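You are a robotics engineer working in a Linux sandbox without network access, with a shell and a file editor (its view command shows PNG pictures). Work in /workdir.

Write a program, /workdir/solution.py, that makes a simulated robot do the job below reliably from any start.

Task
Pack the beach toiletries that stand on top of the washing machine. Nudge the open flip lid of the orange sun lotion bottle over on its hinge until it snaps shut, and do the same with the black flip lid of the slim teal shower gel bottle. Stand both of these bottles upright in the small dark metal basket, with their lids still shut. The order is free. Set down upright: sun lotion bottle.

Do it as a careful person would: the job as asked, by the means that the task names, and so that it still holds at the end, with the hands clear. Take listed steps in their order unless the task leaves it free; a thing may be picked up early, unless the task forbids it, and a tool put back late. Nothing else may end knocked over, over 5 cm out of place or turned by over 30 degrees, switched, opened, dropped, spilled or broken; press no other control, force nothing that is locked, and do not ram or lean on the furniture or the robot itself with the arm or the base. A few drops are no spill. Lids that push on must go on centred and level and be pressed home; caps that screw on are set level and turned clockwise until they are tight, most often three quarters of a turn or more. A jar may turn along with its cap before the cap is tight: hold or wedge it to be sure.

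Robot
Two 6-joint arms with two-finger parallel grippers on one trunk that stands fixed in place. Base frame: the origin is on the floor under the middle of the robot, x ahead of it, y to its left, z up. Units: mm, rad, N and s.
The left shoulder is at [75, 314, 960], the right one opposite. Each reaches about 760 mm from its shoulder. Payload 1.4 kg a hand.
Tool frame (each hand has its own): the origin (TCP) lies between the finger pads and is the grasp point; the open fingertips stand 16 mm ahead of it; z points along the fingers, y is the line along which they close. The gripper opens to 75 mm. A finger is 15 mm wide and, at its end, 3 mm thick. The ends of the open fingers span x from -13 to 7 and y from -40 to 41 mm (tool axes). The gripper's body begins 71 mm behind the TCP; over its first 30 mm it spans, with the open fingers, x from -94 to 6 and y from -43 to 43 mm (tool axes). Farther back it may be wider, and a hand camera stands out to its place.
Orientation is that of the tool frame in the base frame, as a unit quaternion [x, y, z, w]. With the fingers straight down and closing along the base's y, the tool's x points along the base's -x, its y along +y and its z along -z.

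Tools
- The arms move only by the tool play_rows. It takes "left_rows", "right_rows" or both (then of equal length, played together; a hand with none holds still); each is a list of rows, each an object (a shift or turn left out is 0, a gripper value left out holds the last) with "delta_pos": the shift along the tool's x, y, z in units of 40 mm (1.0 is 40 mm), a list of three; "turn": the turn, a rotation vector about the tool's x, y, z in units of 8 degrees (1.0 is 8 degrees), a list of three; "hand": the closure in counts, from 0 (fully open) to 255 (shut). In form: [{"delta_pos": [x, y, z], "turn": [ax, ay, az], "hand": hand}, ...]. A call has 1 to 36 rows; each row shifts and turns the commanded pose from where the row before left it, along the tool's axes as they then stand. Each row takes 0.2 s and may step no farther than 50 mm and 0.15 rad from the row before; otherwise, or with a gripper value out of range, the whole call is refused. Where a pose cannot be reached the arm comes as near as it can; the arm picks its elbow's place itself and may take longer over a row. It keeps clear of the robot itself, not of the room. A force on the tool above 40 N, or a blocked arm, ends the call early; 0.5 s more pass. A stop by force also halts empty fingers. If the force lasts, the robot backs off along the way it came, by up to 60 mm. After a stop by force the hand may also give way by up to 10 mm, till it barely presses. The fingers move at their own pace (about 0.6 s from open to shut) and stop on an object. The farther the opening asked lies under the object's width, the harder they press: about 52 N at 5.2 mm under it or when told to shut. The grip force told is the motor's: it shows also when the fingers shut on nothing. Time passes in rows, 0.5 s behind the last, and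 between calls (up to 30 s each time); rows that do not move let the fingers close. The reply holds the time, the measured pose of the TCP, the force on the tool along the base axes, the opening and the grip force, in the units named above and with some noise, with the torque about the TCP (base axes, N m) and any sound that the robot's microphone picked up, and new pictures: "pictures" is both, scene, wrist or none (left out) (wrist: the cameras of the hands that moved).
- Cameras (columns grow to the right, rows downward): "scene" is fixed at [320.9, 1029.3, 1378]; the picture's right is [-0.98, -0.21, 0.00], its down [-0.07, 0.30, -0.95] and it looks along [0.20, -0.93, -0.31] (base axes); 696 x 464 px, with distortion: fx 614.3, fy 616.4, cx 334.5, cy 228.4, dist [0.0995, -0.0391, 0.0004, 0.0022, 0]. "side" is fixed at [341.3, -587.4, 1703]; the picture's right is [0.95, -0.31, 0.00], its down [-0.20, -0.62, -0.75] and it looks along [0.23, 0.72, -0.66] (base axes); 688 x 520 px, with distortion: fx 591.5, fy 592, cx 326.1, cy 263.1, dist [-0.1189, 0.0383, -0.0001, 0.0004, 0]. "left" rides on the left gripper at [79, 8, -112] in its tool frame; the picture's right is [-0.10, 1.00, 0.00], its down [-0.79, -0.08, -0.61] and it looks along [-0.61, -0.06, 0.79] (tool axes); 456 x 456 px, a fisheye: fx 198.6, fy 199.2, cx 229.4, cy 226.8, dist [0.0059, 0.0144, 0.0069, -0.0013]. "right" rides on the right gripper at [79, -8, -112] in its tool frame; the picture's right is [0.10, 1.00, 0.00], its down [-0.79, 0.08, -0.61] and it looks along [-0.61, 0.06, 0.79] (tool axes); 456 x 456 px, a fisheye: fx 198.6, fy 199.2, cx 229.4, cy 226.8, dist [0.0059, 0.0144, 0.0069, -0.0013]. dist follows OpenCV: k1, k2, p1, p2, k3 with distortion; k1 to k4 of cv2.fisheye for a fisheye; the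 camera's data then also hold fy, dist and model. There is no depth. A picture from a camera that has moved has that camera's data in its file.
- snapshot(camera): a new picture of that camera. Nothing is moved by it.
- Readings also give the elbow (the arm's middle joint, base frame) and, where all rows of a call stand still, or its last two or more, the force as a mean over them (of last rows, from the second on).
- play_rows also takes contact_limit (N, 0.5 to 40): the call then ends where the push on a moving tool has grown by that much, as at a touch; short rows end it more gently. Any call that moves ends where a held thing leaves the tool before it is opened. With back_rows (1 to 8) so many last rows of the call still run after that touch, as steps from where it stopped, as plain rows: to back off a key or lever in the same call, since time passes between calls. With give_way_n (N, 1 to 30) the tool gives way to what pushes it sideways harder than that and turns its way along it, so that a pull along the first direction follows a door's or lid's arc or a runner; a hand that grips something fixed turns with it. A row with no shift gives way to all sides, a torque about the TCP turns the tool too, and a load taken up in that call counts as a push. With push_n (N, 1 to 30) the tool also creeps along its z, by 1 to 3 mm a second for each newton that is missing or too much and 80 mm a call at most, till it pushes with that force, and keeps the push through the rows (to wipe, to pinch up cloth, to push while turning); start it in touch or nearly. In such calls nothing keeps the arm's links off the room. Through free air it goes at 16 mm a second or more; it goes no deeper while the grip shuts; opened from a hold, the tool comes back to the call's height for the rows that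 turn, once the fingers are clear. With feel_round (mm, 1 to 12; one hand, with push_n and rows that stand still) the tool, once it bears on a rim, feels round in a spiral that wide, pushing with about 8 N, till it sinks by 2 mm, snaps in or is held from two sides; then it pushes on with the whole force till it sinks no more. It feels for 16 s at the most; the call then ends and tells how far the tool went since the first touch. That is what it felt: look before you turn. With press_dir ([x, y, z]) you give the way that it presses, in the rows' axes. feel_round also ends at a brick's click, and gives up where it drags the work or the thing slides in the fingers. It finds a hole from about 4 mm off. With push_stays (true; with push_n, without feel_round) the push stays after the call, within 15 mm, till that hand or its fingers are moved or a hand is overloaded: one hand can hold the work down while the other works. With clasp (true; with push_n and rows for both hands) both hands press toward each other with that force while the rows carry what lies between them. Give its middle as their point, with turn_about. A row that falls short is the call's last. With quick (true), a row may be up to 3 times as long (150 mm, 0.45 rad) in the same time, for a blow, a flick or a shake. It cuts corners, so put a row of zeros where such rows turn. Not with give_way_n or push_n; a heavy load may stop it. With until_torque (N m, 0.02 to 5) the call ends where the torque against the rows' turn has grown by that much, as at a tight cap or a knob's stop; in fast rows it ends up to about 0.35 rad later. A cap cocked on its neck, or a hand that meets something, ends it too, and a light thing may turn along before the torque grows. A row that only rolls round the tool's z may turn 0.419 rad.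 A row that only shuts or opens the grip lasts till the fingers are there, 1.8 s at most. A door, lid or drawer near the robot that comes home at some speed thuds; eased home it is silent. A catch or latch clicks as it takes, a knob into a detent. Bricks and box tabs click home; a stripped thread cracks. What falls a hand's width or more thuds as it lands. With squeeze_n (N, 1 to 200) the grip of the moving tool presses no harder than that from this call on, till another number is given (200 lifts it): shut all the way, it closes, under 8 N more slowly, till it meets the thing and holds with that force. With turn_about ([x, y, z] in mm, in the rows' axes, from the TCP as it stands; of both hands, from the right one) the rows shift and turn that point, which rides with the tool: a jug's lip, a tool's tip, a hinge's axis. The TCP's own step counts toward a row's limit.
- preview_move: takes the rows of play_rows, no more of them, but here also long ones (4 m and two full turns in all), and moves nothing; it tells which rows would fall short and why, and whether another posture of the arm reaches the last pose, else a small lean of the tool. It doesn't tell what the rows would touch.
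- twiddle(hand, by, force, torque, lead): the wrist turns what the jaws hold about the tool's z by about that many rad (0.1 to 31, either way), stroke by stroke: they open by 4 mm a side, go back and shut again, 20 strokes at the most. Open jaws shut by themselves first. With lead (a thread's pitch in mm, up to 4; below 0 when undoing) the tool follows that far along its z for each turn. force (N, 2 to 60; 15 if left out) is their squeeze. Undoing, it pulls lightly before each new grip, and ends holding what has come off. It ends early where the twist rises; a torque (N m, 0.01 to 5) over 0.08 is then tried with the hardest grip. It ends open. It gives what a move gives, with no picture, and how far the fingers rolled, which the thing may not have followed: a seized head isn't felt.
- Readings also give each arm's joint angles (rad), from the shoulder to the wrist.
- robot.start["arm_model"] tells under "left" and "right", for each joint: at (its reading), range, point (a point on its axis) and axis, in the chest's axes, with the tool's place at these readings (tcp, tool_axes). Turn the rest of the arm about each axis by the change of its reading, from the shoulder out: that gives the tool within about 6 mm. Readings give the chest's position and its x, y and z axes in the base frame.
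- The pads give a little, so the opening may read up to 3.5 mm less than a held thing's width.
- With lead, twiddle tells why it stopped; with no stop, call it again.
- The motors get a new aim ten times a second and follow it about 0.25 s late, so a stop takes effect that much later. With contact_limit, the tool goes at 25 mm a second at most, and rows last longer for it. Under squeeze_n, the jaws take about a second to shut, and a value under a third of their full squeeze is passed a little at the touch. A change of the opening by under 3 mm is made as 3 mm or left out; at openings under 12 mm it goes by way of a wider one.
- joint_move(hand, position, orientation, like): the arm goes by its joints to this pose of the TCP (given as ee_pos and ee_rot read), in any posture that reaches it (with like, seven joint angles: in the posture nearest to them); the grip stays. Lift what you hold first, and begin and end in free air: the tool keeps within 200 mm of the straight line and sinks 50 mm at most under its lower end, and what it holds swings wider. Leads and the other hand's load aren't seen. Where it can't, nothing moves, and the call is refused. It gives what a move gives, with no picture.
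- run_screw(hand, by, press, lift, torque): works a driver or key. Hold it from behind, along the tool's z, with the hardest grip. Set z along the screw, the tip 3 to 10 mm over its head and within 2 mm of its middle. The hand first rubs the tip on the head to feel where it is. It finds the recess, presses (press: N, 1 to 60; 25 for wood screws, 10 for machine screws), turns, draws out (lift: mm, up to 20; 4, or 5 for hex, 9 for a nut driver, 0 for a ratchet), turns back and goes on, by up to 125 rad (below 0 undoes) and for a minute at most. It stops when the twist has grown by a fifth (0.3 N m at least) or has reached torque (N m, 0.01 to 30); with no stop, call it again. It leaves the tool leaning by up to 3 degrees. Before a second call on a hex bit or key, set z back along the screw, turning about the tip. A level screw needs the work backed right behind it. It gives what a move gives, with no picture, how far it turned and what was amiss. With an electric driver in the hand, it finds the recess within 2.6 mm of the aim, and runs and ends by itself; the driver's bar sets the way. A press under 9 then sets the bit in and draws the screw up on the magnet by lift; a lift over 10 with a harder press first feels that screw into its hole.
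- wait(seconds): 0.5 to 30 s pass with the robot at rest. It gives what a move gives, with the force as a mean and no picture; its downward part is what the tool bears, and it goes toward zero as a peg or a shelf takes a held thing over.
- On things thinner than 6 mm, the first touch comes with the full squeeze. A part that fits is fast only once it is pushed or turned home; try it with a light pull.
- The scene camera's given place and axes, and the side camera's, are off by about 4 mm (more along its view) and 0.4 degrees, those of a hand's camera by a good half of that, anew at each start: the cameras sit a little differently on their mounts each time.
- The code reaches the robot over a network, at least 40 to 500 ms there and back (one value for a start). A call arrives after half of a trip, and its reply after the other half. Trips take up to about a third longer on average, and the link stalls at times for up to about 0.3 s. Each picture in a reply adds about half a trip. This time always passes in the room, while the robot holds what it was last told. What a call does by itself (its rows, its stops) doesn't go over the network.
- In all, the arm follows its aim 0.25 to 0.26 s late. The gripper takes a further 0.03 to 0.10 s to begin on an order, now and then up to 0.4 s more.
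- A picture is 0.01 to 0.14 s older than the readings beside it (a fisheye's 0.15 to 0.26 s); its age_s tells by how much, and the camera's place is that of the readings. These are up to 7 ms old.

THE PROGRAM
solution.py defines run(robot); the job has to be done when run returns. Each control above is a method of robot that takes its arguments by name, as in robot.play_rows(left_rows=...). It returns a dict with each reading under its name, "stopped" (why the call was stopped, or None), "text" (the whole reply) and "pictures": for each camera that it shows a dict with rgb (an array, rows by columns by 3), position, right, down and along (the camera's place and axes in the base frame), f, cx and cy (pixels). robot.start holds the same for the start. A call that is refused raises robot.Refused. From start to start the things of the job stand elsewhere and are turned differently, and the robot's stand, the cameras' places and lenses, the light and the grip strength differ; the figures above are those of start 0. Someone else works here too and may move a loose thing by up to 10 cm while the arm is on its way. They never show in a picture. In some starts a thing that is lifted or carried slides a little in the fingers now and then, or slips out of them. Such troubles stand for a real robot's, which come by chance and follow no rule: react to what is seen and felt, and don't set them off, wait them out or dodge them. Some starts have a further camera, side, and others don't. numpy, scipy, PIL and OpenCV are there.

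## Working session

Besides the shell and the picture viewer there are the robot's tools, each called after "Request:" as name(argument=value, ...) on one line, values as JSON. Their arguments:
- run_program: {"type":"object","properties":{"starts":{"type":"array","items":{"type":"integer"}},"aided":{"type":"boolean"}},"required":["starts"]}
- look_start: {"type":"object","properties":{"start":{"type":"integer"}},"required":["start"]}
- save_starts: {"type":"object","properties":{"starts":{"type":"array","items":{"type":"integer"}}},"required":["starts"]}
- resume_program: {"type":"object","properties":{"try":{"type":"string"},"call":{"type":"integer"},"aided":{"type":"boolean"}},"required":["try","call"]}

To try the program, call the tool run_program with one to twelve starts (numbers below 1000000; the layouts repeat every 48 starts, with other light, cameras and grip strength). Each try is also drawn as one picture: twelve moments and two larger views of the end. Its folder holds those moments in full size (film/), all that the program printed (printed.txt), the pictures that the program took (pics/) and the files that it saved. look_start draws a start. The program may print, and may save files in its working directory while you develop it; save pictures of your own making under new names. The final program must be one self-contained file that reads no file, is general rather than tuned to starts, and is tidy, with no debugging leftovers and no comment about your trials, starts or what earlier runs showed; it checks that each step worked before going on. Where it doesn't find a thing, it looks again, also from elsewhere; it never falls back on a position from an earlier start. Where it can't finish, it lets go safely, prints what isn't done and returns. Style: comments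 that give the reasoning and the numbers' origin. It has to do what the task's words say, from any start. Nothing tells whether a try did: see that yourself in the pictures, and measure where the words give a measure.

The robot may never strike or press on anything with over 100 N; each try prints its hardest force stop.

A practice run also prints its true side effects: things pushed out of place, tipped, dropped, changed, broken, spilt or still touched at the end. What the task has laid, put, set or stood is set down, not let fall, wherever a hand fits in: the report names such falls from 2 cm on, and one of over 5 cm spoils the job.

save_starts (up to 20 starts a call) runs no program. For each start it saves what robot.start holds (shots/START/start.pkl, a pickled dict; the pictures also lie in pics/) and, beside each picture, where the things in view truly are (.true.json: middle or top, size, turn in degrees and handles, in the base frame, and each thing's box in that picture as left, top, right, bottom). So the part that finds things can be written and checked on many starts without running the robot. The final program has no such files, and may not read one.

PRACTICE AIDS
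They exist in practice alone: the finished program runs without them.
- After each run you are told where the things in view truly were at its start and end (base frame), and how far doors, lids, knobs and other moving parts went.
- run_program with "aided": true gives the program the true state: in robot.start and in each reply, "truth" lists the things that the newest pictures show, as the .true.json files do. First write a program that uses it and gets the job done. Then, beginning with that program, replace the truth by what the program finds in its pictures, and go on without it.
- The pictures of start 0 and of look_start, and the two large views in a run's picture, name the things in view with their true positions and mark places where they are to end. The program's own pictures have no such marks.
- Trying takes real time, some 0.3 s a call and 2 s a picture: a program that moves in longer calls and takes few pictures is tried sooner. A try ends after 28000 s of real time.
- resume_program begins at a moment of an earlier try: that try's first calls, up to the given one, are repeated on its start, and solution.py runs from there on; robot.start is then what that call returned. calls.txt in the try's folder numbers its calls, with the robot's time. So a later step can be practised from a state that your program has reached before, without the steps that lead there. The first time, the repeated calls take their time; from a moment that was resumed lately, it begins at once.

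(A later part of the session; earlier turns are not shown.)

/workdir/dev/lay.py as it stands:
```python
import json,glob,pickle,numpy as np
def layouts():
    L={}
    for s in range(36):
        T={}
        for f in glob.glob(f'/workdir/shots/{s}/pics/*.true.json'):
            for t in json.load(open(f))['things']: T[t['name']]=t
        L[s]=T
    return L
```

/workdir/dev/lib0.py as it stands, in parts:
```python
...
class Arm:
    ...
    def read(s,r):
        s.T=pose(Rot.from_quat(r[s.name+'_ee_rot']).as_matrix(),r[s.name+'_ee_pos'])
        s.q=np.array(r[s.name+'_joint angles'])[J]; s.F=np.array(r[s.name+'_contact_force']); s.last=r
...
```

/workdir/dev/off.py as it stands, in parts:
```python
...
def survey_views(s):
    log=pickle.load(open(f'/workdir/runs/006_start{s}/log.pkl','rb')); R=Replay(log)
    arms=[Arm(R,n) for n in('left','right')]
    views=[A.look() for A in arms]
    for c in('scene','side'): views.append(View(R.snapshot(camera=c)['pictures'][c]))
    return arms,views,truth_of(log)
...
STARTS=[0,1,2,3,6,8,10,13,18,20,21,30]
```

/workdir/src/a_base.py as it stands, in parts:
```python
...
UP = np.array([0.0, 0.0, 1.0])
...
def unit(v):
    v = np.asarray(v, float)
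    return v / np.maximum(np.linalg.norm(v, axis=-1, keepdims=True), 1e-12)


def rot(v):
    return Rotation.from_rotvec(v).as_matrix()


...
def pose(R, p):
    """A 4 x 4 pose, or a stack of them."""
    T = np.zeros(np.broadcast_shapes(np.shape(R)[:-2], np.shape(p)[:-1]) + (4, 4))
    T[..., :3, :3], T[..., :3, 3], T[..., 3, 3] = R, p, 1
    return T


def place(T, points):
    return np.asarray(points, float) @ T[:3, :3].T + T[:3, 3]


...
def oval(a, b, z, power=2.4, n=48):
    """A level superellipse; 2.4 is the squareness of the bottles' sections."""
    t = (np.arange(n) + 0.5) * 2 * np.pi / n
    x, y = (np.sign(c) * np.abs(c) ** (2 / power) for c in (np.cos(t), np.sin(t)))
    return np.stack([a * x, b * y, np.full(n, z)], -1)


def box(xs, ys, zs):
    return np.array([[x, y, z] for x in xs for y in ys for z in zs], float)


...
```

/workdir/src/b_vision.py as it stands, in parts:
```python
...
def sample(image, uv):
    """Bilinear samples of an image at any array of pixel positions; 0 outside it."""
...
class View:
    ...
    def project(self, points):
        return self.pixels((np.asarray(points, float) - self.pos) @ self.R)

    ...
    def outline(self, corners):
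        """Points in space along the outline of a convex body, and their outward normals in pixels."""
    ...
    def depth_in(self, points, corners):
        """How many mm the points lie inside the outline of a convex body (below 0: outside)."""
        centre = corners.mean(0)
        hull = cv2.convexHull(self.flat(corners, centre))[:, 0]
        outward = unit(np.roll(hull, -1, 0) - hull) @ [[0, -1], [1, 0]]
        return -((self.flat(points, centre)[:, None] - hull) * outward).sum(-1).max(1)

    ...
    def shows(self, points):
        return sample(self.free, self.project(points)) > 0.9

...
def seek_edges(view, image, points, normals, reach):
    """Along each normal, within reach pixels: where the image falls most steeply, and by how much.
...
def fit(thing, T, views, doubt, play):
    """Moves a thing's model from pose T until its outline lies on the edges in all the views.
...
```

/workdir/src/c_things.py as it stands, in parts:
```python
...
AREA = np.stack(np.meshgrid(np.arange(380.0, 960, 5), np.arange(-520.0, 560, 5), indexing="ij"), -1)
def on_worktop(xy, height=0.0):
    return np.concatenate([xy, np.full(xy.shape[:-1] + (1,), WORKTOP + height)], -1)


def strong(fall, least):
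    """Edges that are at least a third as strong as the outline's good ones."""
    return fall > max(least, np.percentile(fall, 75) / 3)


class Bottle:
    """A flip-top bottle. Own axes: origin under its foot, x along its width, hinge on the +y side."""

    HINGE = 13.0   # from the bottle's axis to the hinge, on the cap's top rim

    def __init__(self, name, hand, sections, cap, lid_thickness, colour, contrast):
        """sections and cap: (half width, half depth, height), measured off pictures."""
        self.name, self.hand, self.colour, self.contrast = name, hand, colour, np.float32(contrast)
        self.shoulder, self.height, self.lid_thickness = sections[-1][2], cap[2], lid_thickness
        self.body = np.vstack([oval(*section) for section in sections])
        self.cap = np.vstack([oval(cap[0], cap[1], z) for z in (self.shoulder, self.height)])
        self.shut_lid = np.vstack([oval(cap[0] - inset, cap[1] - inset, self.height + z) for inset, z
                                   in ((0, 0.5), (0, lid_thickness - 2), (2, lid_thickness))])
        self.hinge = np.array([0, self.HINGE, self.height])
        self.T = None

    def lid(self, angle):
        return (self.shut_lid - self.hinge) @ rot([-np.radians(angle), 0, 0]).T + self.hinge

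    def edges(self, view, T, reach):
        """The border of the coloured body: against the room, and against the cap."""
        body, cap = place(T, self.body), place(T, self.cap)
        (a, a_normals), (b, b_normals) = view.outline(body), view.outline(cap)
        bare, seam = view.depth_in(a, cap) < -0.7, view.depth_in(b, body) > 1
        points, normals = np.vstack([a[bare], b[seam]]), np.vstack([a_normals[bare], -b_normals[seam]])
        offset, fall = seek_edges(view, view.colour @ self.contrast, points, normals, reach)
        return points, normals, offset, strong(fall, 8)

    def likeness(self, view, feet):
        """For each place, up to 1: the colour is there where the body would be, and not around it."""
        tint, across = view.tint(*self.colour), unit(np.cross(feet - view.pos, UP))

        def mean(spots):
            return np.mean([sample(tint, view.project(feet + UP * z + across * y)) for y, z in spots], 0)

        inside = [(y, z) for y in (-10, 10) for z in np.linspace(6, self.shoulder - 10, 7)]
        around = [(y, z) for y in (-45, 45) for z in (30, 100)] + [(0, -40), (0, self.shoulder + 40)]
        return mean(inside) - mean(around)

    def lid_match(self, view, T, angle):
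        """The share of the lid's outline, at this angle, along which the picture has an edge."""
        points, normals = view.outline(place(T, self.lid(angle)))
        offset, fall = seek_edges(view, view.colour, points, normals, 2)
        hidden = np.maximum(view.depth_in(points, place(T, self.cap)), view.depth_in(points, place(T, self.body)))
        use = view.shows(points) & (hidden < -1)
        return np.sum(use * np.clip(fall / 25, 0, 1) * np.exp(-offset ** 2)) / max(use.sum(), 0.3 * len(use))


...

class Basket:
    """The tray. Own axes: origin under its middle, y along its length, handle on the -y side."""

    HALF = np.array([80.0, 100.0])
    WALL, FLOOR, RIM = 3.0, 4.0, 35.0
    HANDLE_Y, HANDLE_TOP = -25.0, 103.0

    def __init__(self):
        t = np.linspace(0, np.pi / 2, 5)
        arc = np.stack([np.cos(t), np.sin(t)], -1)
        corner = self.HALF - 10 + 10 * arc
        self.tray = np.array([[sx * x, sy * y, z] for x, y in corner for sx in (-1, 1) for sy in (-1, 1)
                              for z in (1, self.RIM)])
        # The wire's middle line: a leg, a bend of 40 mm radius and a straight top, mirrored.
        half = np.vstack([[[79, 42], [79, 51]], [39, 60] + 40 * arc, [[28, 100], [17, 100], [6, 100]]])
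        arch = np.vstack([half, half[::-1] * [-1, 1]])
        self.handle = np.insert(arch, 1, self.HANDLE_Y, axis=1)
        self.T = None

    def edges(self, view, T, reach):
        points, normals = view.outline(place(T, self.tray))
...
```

View /workdir/dev/m1.png

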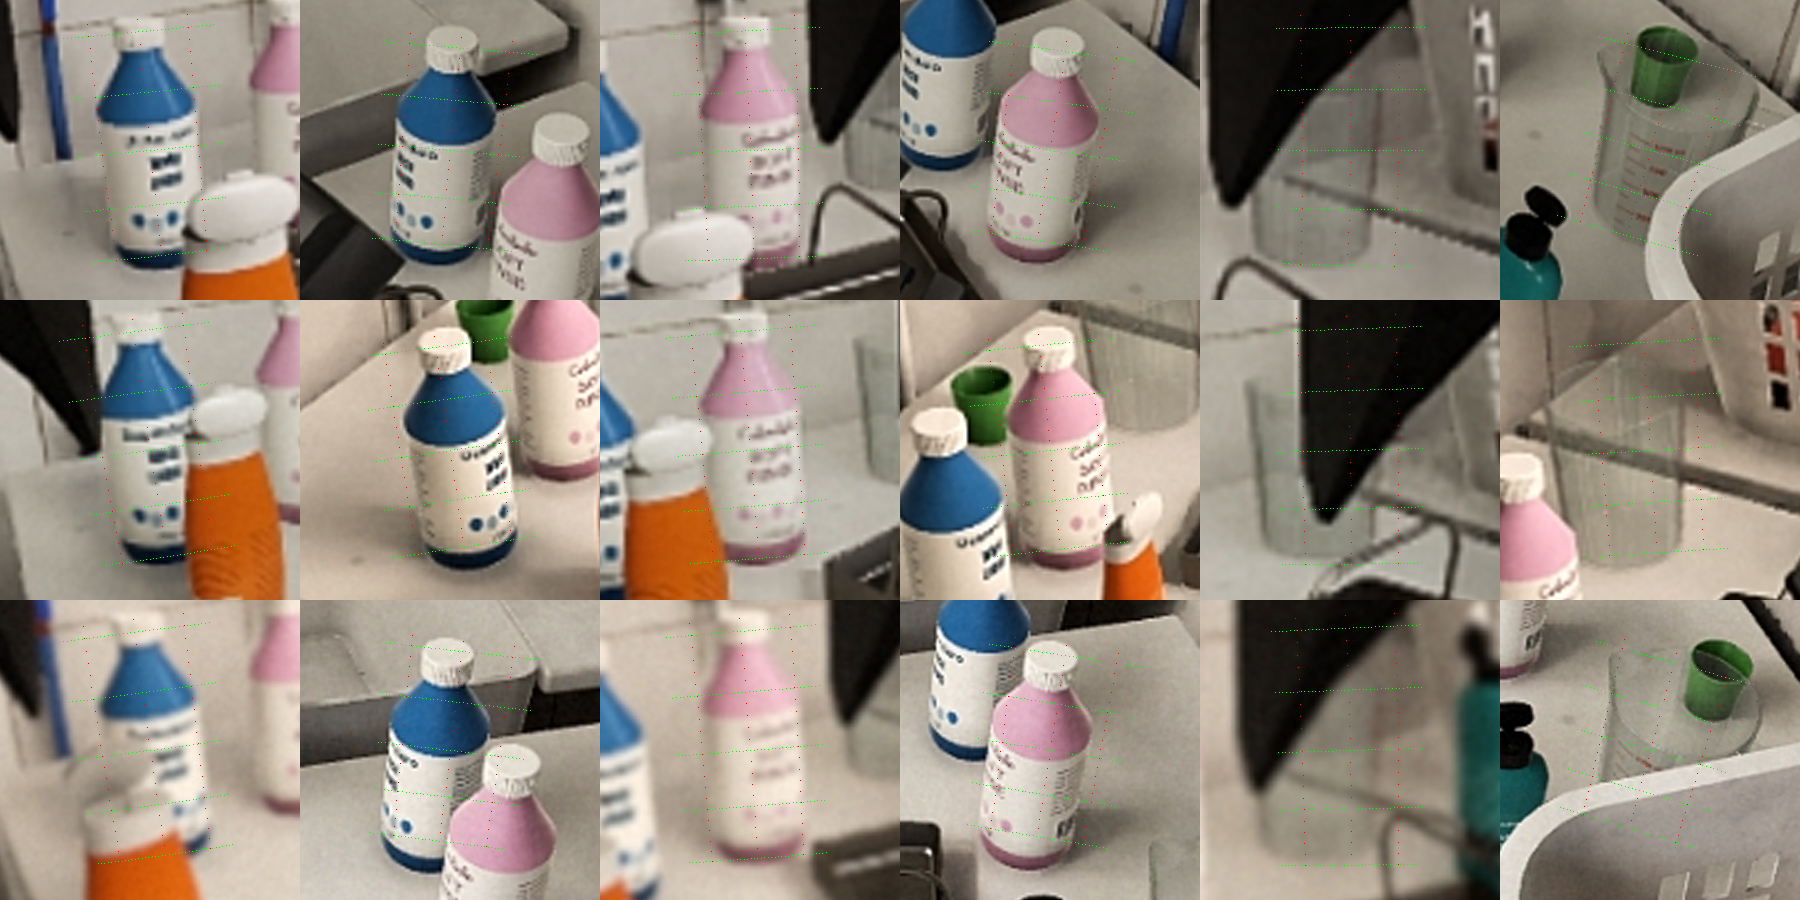

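```bash
cd /workdir; python3 - <<'E'
c=open('src/c_things.py').read()
i=c.index('class Bottle:'); j=c.index('class Basket:')
new='''class Bottle:
    """A coloured body with a cap. Own axes: origin under its foot, x along its width."""

    def __init__(self, name, sections, cap, colour, contrast):
        """sections and cap: (half width, half depth, height), measured off pictures.

        colour: hue, its tolerance and the least saturation. contrast: RGB weights, 0 on any grey.
        """
        self.name, self.colour, self.contrast = name, colour, np.float32(contrast)
        self.sections = np.array([*sections, cap], float)
        self.low, self.shoulder, self.height = sections[0][2], sections[-1][2], cap[2]
        self.body = np.vstack([oval(*section) for section in sections])
        self.cap = np.vstack([oval(cap[0], cap[1], z) for z in (self.shoulder, self.height)])
        a, b, z = self.sections.T
        self.skin = np.vstack([oval(np.interp(h, z, a), np.interp(h, z, b), h, n=12)
                               for h in np.linspace(0, self.height, 12)])
        self.T = None

    def edges(self, view, T, reach):
        """The border of the coloured body: against the room, and against the cap."""
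        body, cap = place(T, self.body), place(T, self.cap)
        (a, a_normals), (b, b_normals) = view.outline(body), view.outline(cap)
        bare, seam = view.depth_in(a, cap) < -0.7, view.depth_in(b, body) > 1
        points, normals = np.vstack([a[bare], b[seam]]), np.vstack([a_normals[bare], -b_normals[seam]])
        offset, fall = seek_edges(view, view.colour @ self.contrast, points, normals, reach)
        return points, normals, offset, strong(fall, 8)

    def likeness(self, view, feet):
        """For each place, up to 1: the colour is there where the body would be, and not around it."""
        tint, across = view.tint(*self.colour), unit(np.cross(feet - view.pos, UP))

        def mean(spots):
            return np.mean([sample(tint, view.project(feet + UP * z + across * y)) for y, z in spots], 0)

        heights, beside = np.linspace(self.low + 6, self.shoulder - 10, 7), self.sections[:, 0].max() + 12
        inside = [(y, z) for y in (-10, 10) for z in heights]
        around = [(y, z) for y in (-beside, beside) for z in heights[[1, 5]]]
        return np.clip(mean(inside) - mean(around + [(0, self.low - 30), (0, self.shoulder + 30)]), 0, 1)

    def guess(self, views):
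        """The likeliest place on the worktop, and how many views' worth of colour speak for it."""
        feet = on_worktop(AREA)
        score = sum(self.likeness(view, feet) for view in views)
        return feet[np.unravel_index(score.argmax(), score.shape)], score.max()


class Toiletry(Bottle):
    """A bottle with a flip lid, which is hinged on the +y side of the cap's top rim."""

    HINGE, LID = 13.0, 8.0   # the hinge's distance from the axis, and the lid's thickness

    def __init__(self, name, grip_height, *shape):
        super().__init__(name, *shape)
        self.grip_height = grip_height
        a, b, _ = self.sections[-1]
        self.shut_lid = np.vstack([oval(a - inset, b - inset, self.height + z)
                                   for inset, z in ((0, 0.5), (0, self.LID - 2), (2, self.LID))])
        self.hinge = np.array([0, self.HINGE, self.height])
        self.skin = np.vstack([self.skin, self.shut_lid[-48::6]])
        self.hull = np.vstack([oval(35, 19, z, n=12) for z in (0, self.height + self.LID)])
        self.shut = self.packed = False

    def lid(self, angle):
        return (self.shut_lid - self.hinge) @ rot([-np.radians(angle), 0, 0]).T + self.hinge

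    def lid_match(self, view, T, angle):
        """The share of the lid's outline, at this angle, along which the picture has an edge."""
        points, normals = view.outline(place(T, self.lid(angle)))
        offset, fall = seek_edges(view, view.colour, points, normals, 2)
        hidden = np.maximum(view.depth_in(points, place(T, self.cap)), view.depth_in(points, place(T, self.body)))
        use = view.shows(points) & (hidden < -1)
        return np.sum(use * np.clip(fall / 25, 0, 1) * np.exp(-offset ** 2)) / max(use.sum(), 0.3 * len(use))


def toiletries():
    lotion = Toiletry("sun lotion bottle", 105,
                      [(23, 10.5, 0), (26.7, 14.6, 4), (29.2, 16.1, 15), (31.7, 17.2, 35), (32.8, 17.8, 55),
                       (32.3, 17.6, 75), (30.8, 16.9, 95), (27.2, 14.9, 115), (23.7, 12.9, 135.4)],
                      (23.6, 13, 151.6), (21, 19, 0.55), (1, 0, -1))
    gel = Toiletry("shower gel bottle", 120,
                   [(28.8, 15.6, 0), (31.5, 17.2, 4), (32.7, 17.7, 12), (32.7, 17.7, 133), (30.4, 16.6, 143.5),
                    (26.3, 14.6, 150.5), (19.8, 13.4, 154.5), (16.2, 12.6, 155.9)],
                   (16.2, 12.6, 171.8), (178, 22, 0.35), (-1, 0.7, 0.3))
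    return [lotion, gel]


def detergents():
    """The two tall bottles at the back, which are only kept clear of. Their colour begins above the label."""
    shape = [(39, 39, 128), (39, 39, 143), (17, 17, 183)], (19, 19, 203)
    return [Bottle("blue bottle", *shape, (210, 18, 0.35), (-1, 0, 1)),
            Bottle("pink bottle", *shape, (335, 26, 0.1), (0.6, -1, 0.4))]


'''
c=c[:i]+new+c[j:]
c=c.replace('''        self.handle = np.insert(arch, 1, self.HANDLE_Y, axis=1)
''','''        self.handle = np.insert(arch, 1, self.HANDLE_Y, axis=1)
        rim = box((-1, 1), (-1, 1), [1])[[0, 1, 3, 2, 0]] * [*(self.HALF - self.WALL), self.RIM]
        self.skin = np.vstack([self.handle, *(np.linspace(a, b, 16) for a, b in zip(rim, rim[1:]))])
''')
open('src/c_things.py','w').write(c)
E
cd dev; cat > t8.py <<'E'
from off import *
from lay import layouts
L=layouts()
for s in STARTS:
    arms,views,T=survey_views(s); d=np.array(L[s]['washing machine program dial']['pivot'][:2])
    out=f'{s} '
    for off,b in zip(((284,165),(284,25)),detergents()):
        for vs in (views[:2],views[:3]):
            g,sc=b.guess(vs)
            P,per,sh=fit(b,pose(np.eye(3),g),vs,[25,25,3,.3,.3,.3],[8 if v.fisheye else 4 for v in vs])
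            out+=' | %s %.1f %s %s'%((g[:2]-d-off).astype(int),sc,(P[:2,3]-d-off).astype(int),sh.round(1))
    print(out)
    print('     ',[((b.guess(views[:2])[0][:2]-T[b.name]['centre'][:2]).tolist(),round(float(b.guess(views[:2])[1]),1)) for b in toiletries()])
E
python3 t8.py
```

```text
0  | [-15 -25] 1.4 [10 -4] [0.4 0.8] | [ 0 -5] 2.3 [ 7 -7] [0.4 0.8 0.5] | [15 -5] 1.1 [ 1 -4] [0.5 0.2] | [ 10 -10] 2.1 [ 5 -8] [0.6 0.2 0.4]
      [([2.0, -3.0], 1.9), ([-12.0, -3.0], 1.7)]
1  | [-10   0] 1.8 [13 -3] [0.5 0. ] | [-20   5] 2.1 [3 2] [0.3 0.1 0.2] | [15  0] 1.7 [7 1] [0.5 0.6] | [5 5] 2.6 [4 4] [0.5 0.5 0.5]
      [([4.0, 7.0], 1.9), ([2.0, 6.0], 1.6)]
2  | [-5  0] 1.7 [ 9 -1] [0.7 0.7] | [5 5] 2.5 [ 9 -2] [0.6 0.7 0.5] | [-35  15] 0.9 [-3  0] [0.5 0.3] | [-10   5] 1.5 [4 0] [0.6 0.3 0.2]
      [([-12.0, -3.0], 1.6), ([6.0, -5.0], 1.7)]
3  | [-5 -5] 1.9 [11 -1] [0.5 0.7] | [0 0] 2.7 [ 7 -1] [0.6 0.7 0.4] | [-15   0] 1.3 [0 0] [0.5 0.4] | [ 0 10] 2.0 [6 4] [0.5 0.3 0.3]
      [([3.0, 0.0], 1.9), ([8.0, -3.0], 1.8)]
6  | [20 20] 1.3 [28 20] [0.  0.5] | [15 20] 2.2 [7 2] [0.1 0.4 0.4] | [5 0] 1.8 [ 8 -7] [0.5 0.6] | [5 0] 2.4 [ 5 -1] [0.5 0.5 0.3]
      [([7.0, -5.0], 2.0), ([-3.0, -6.0], 1.6)]
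8  | [0 5] 1.6 [13  5] [0.4 0.8] | [-5  5] 2.5 [-5 -2] [0.3 0.7 0.5] | [5 5] 1.2 [6 8] [0.4 0.6] | [0 5] 1.6 [-8  4] [0.2 0.8 0.3]
      [([1.0, 8.0], 1.8), ([25.0, -4.0], 1.6)]
10  | [-10 -10] 1.4 [ 6 -3] [0.5 0.4] | [ 0 10] 2.0 [ 5 -1] [0.5 0.4 0.4] | [-10  -5] 1.2 [ 6 -6] [0.5 0.3] | [0 5] 2.1 [ 4 -2] [0.5 0.2 0.4]
      [([6.0, -3.0], 1.8), ([-1.0, -3.0], 1.7)]
13  | [-10   5] 1.3 [0 6] [0.5 0.3] | [0 5] 2.2 [ 4 -3] [0.5 0.3 0.4] | [5 0] 1.6 [8 2] [0.4 0.5] | [5 0] 2.4 [3 0] [0.5 0.5 0.2]
      [([-5.0, -2.0], 1.9), ([4.0, -4.0], 1.7)]
18  | [ -5 -10] 1.8 [16  1] [0.5 0.7] | [ -5 -10] 2.5 [10  0] [0.5 0.4 0.4] | [-20  20] 1.1 [8 2] [0.6 0.4] | [15  5] 1.6 [9 4] [0.6 0.3 0.3]
      [([3.0, -5.0], 1.8), ([-2.0, -2.0], 1.7)]
20  | [0 5] 1.6 [13  1] [0.5 0.7] | [0 5] 2.6 [ 2 -7] [0.4 0.5 0.3] | [10  0] 1.3 [11  1] [0.6 0.4] | [ 0 -5] 1.7 [ 5 -8] [0.4 0.5 0.3]
      [([4.0, 6.0], 1.7), ([-7.0, -3.0], 1.6)]
21  | [  0 -10] 2.0 [12 -2] [0.7 0.6] | [  0 -10] 3.0 [ 1 -4] [0.7 0.6 0.3] | [10  0] 1.6 [7 0] [0.4 0.7] | [15  5] 2.5 [ 1 -3] [0.4 0.5 0.3]
      [([0.0, -15.0], 1.9), ([15.0, -8.0], 1.8)]
30  | [0 0] 2.0 [14 -1] [0.3 0.8] | [-10  -5] 2.8 [ 0 -9] [0.3 0.7 0.4] | [10  0] 1.9 [5 2] [0.4 0.7] | [5 0] 2.8 [2 1] [0.3 0.6 0.4]
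      [([5.0, -6.0], 2.0), ([5.0, 2.0], 1.5)]
```

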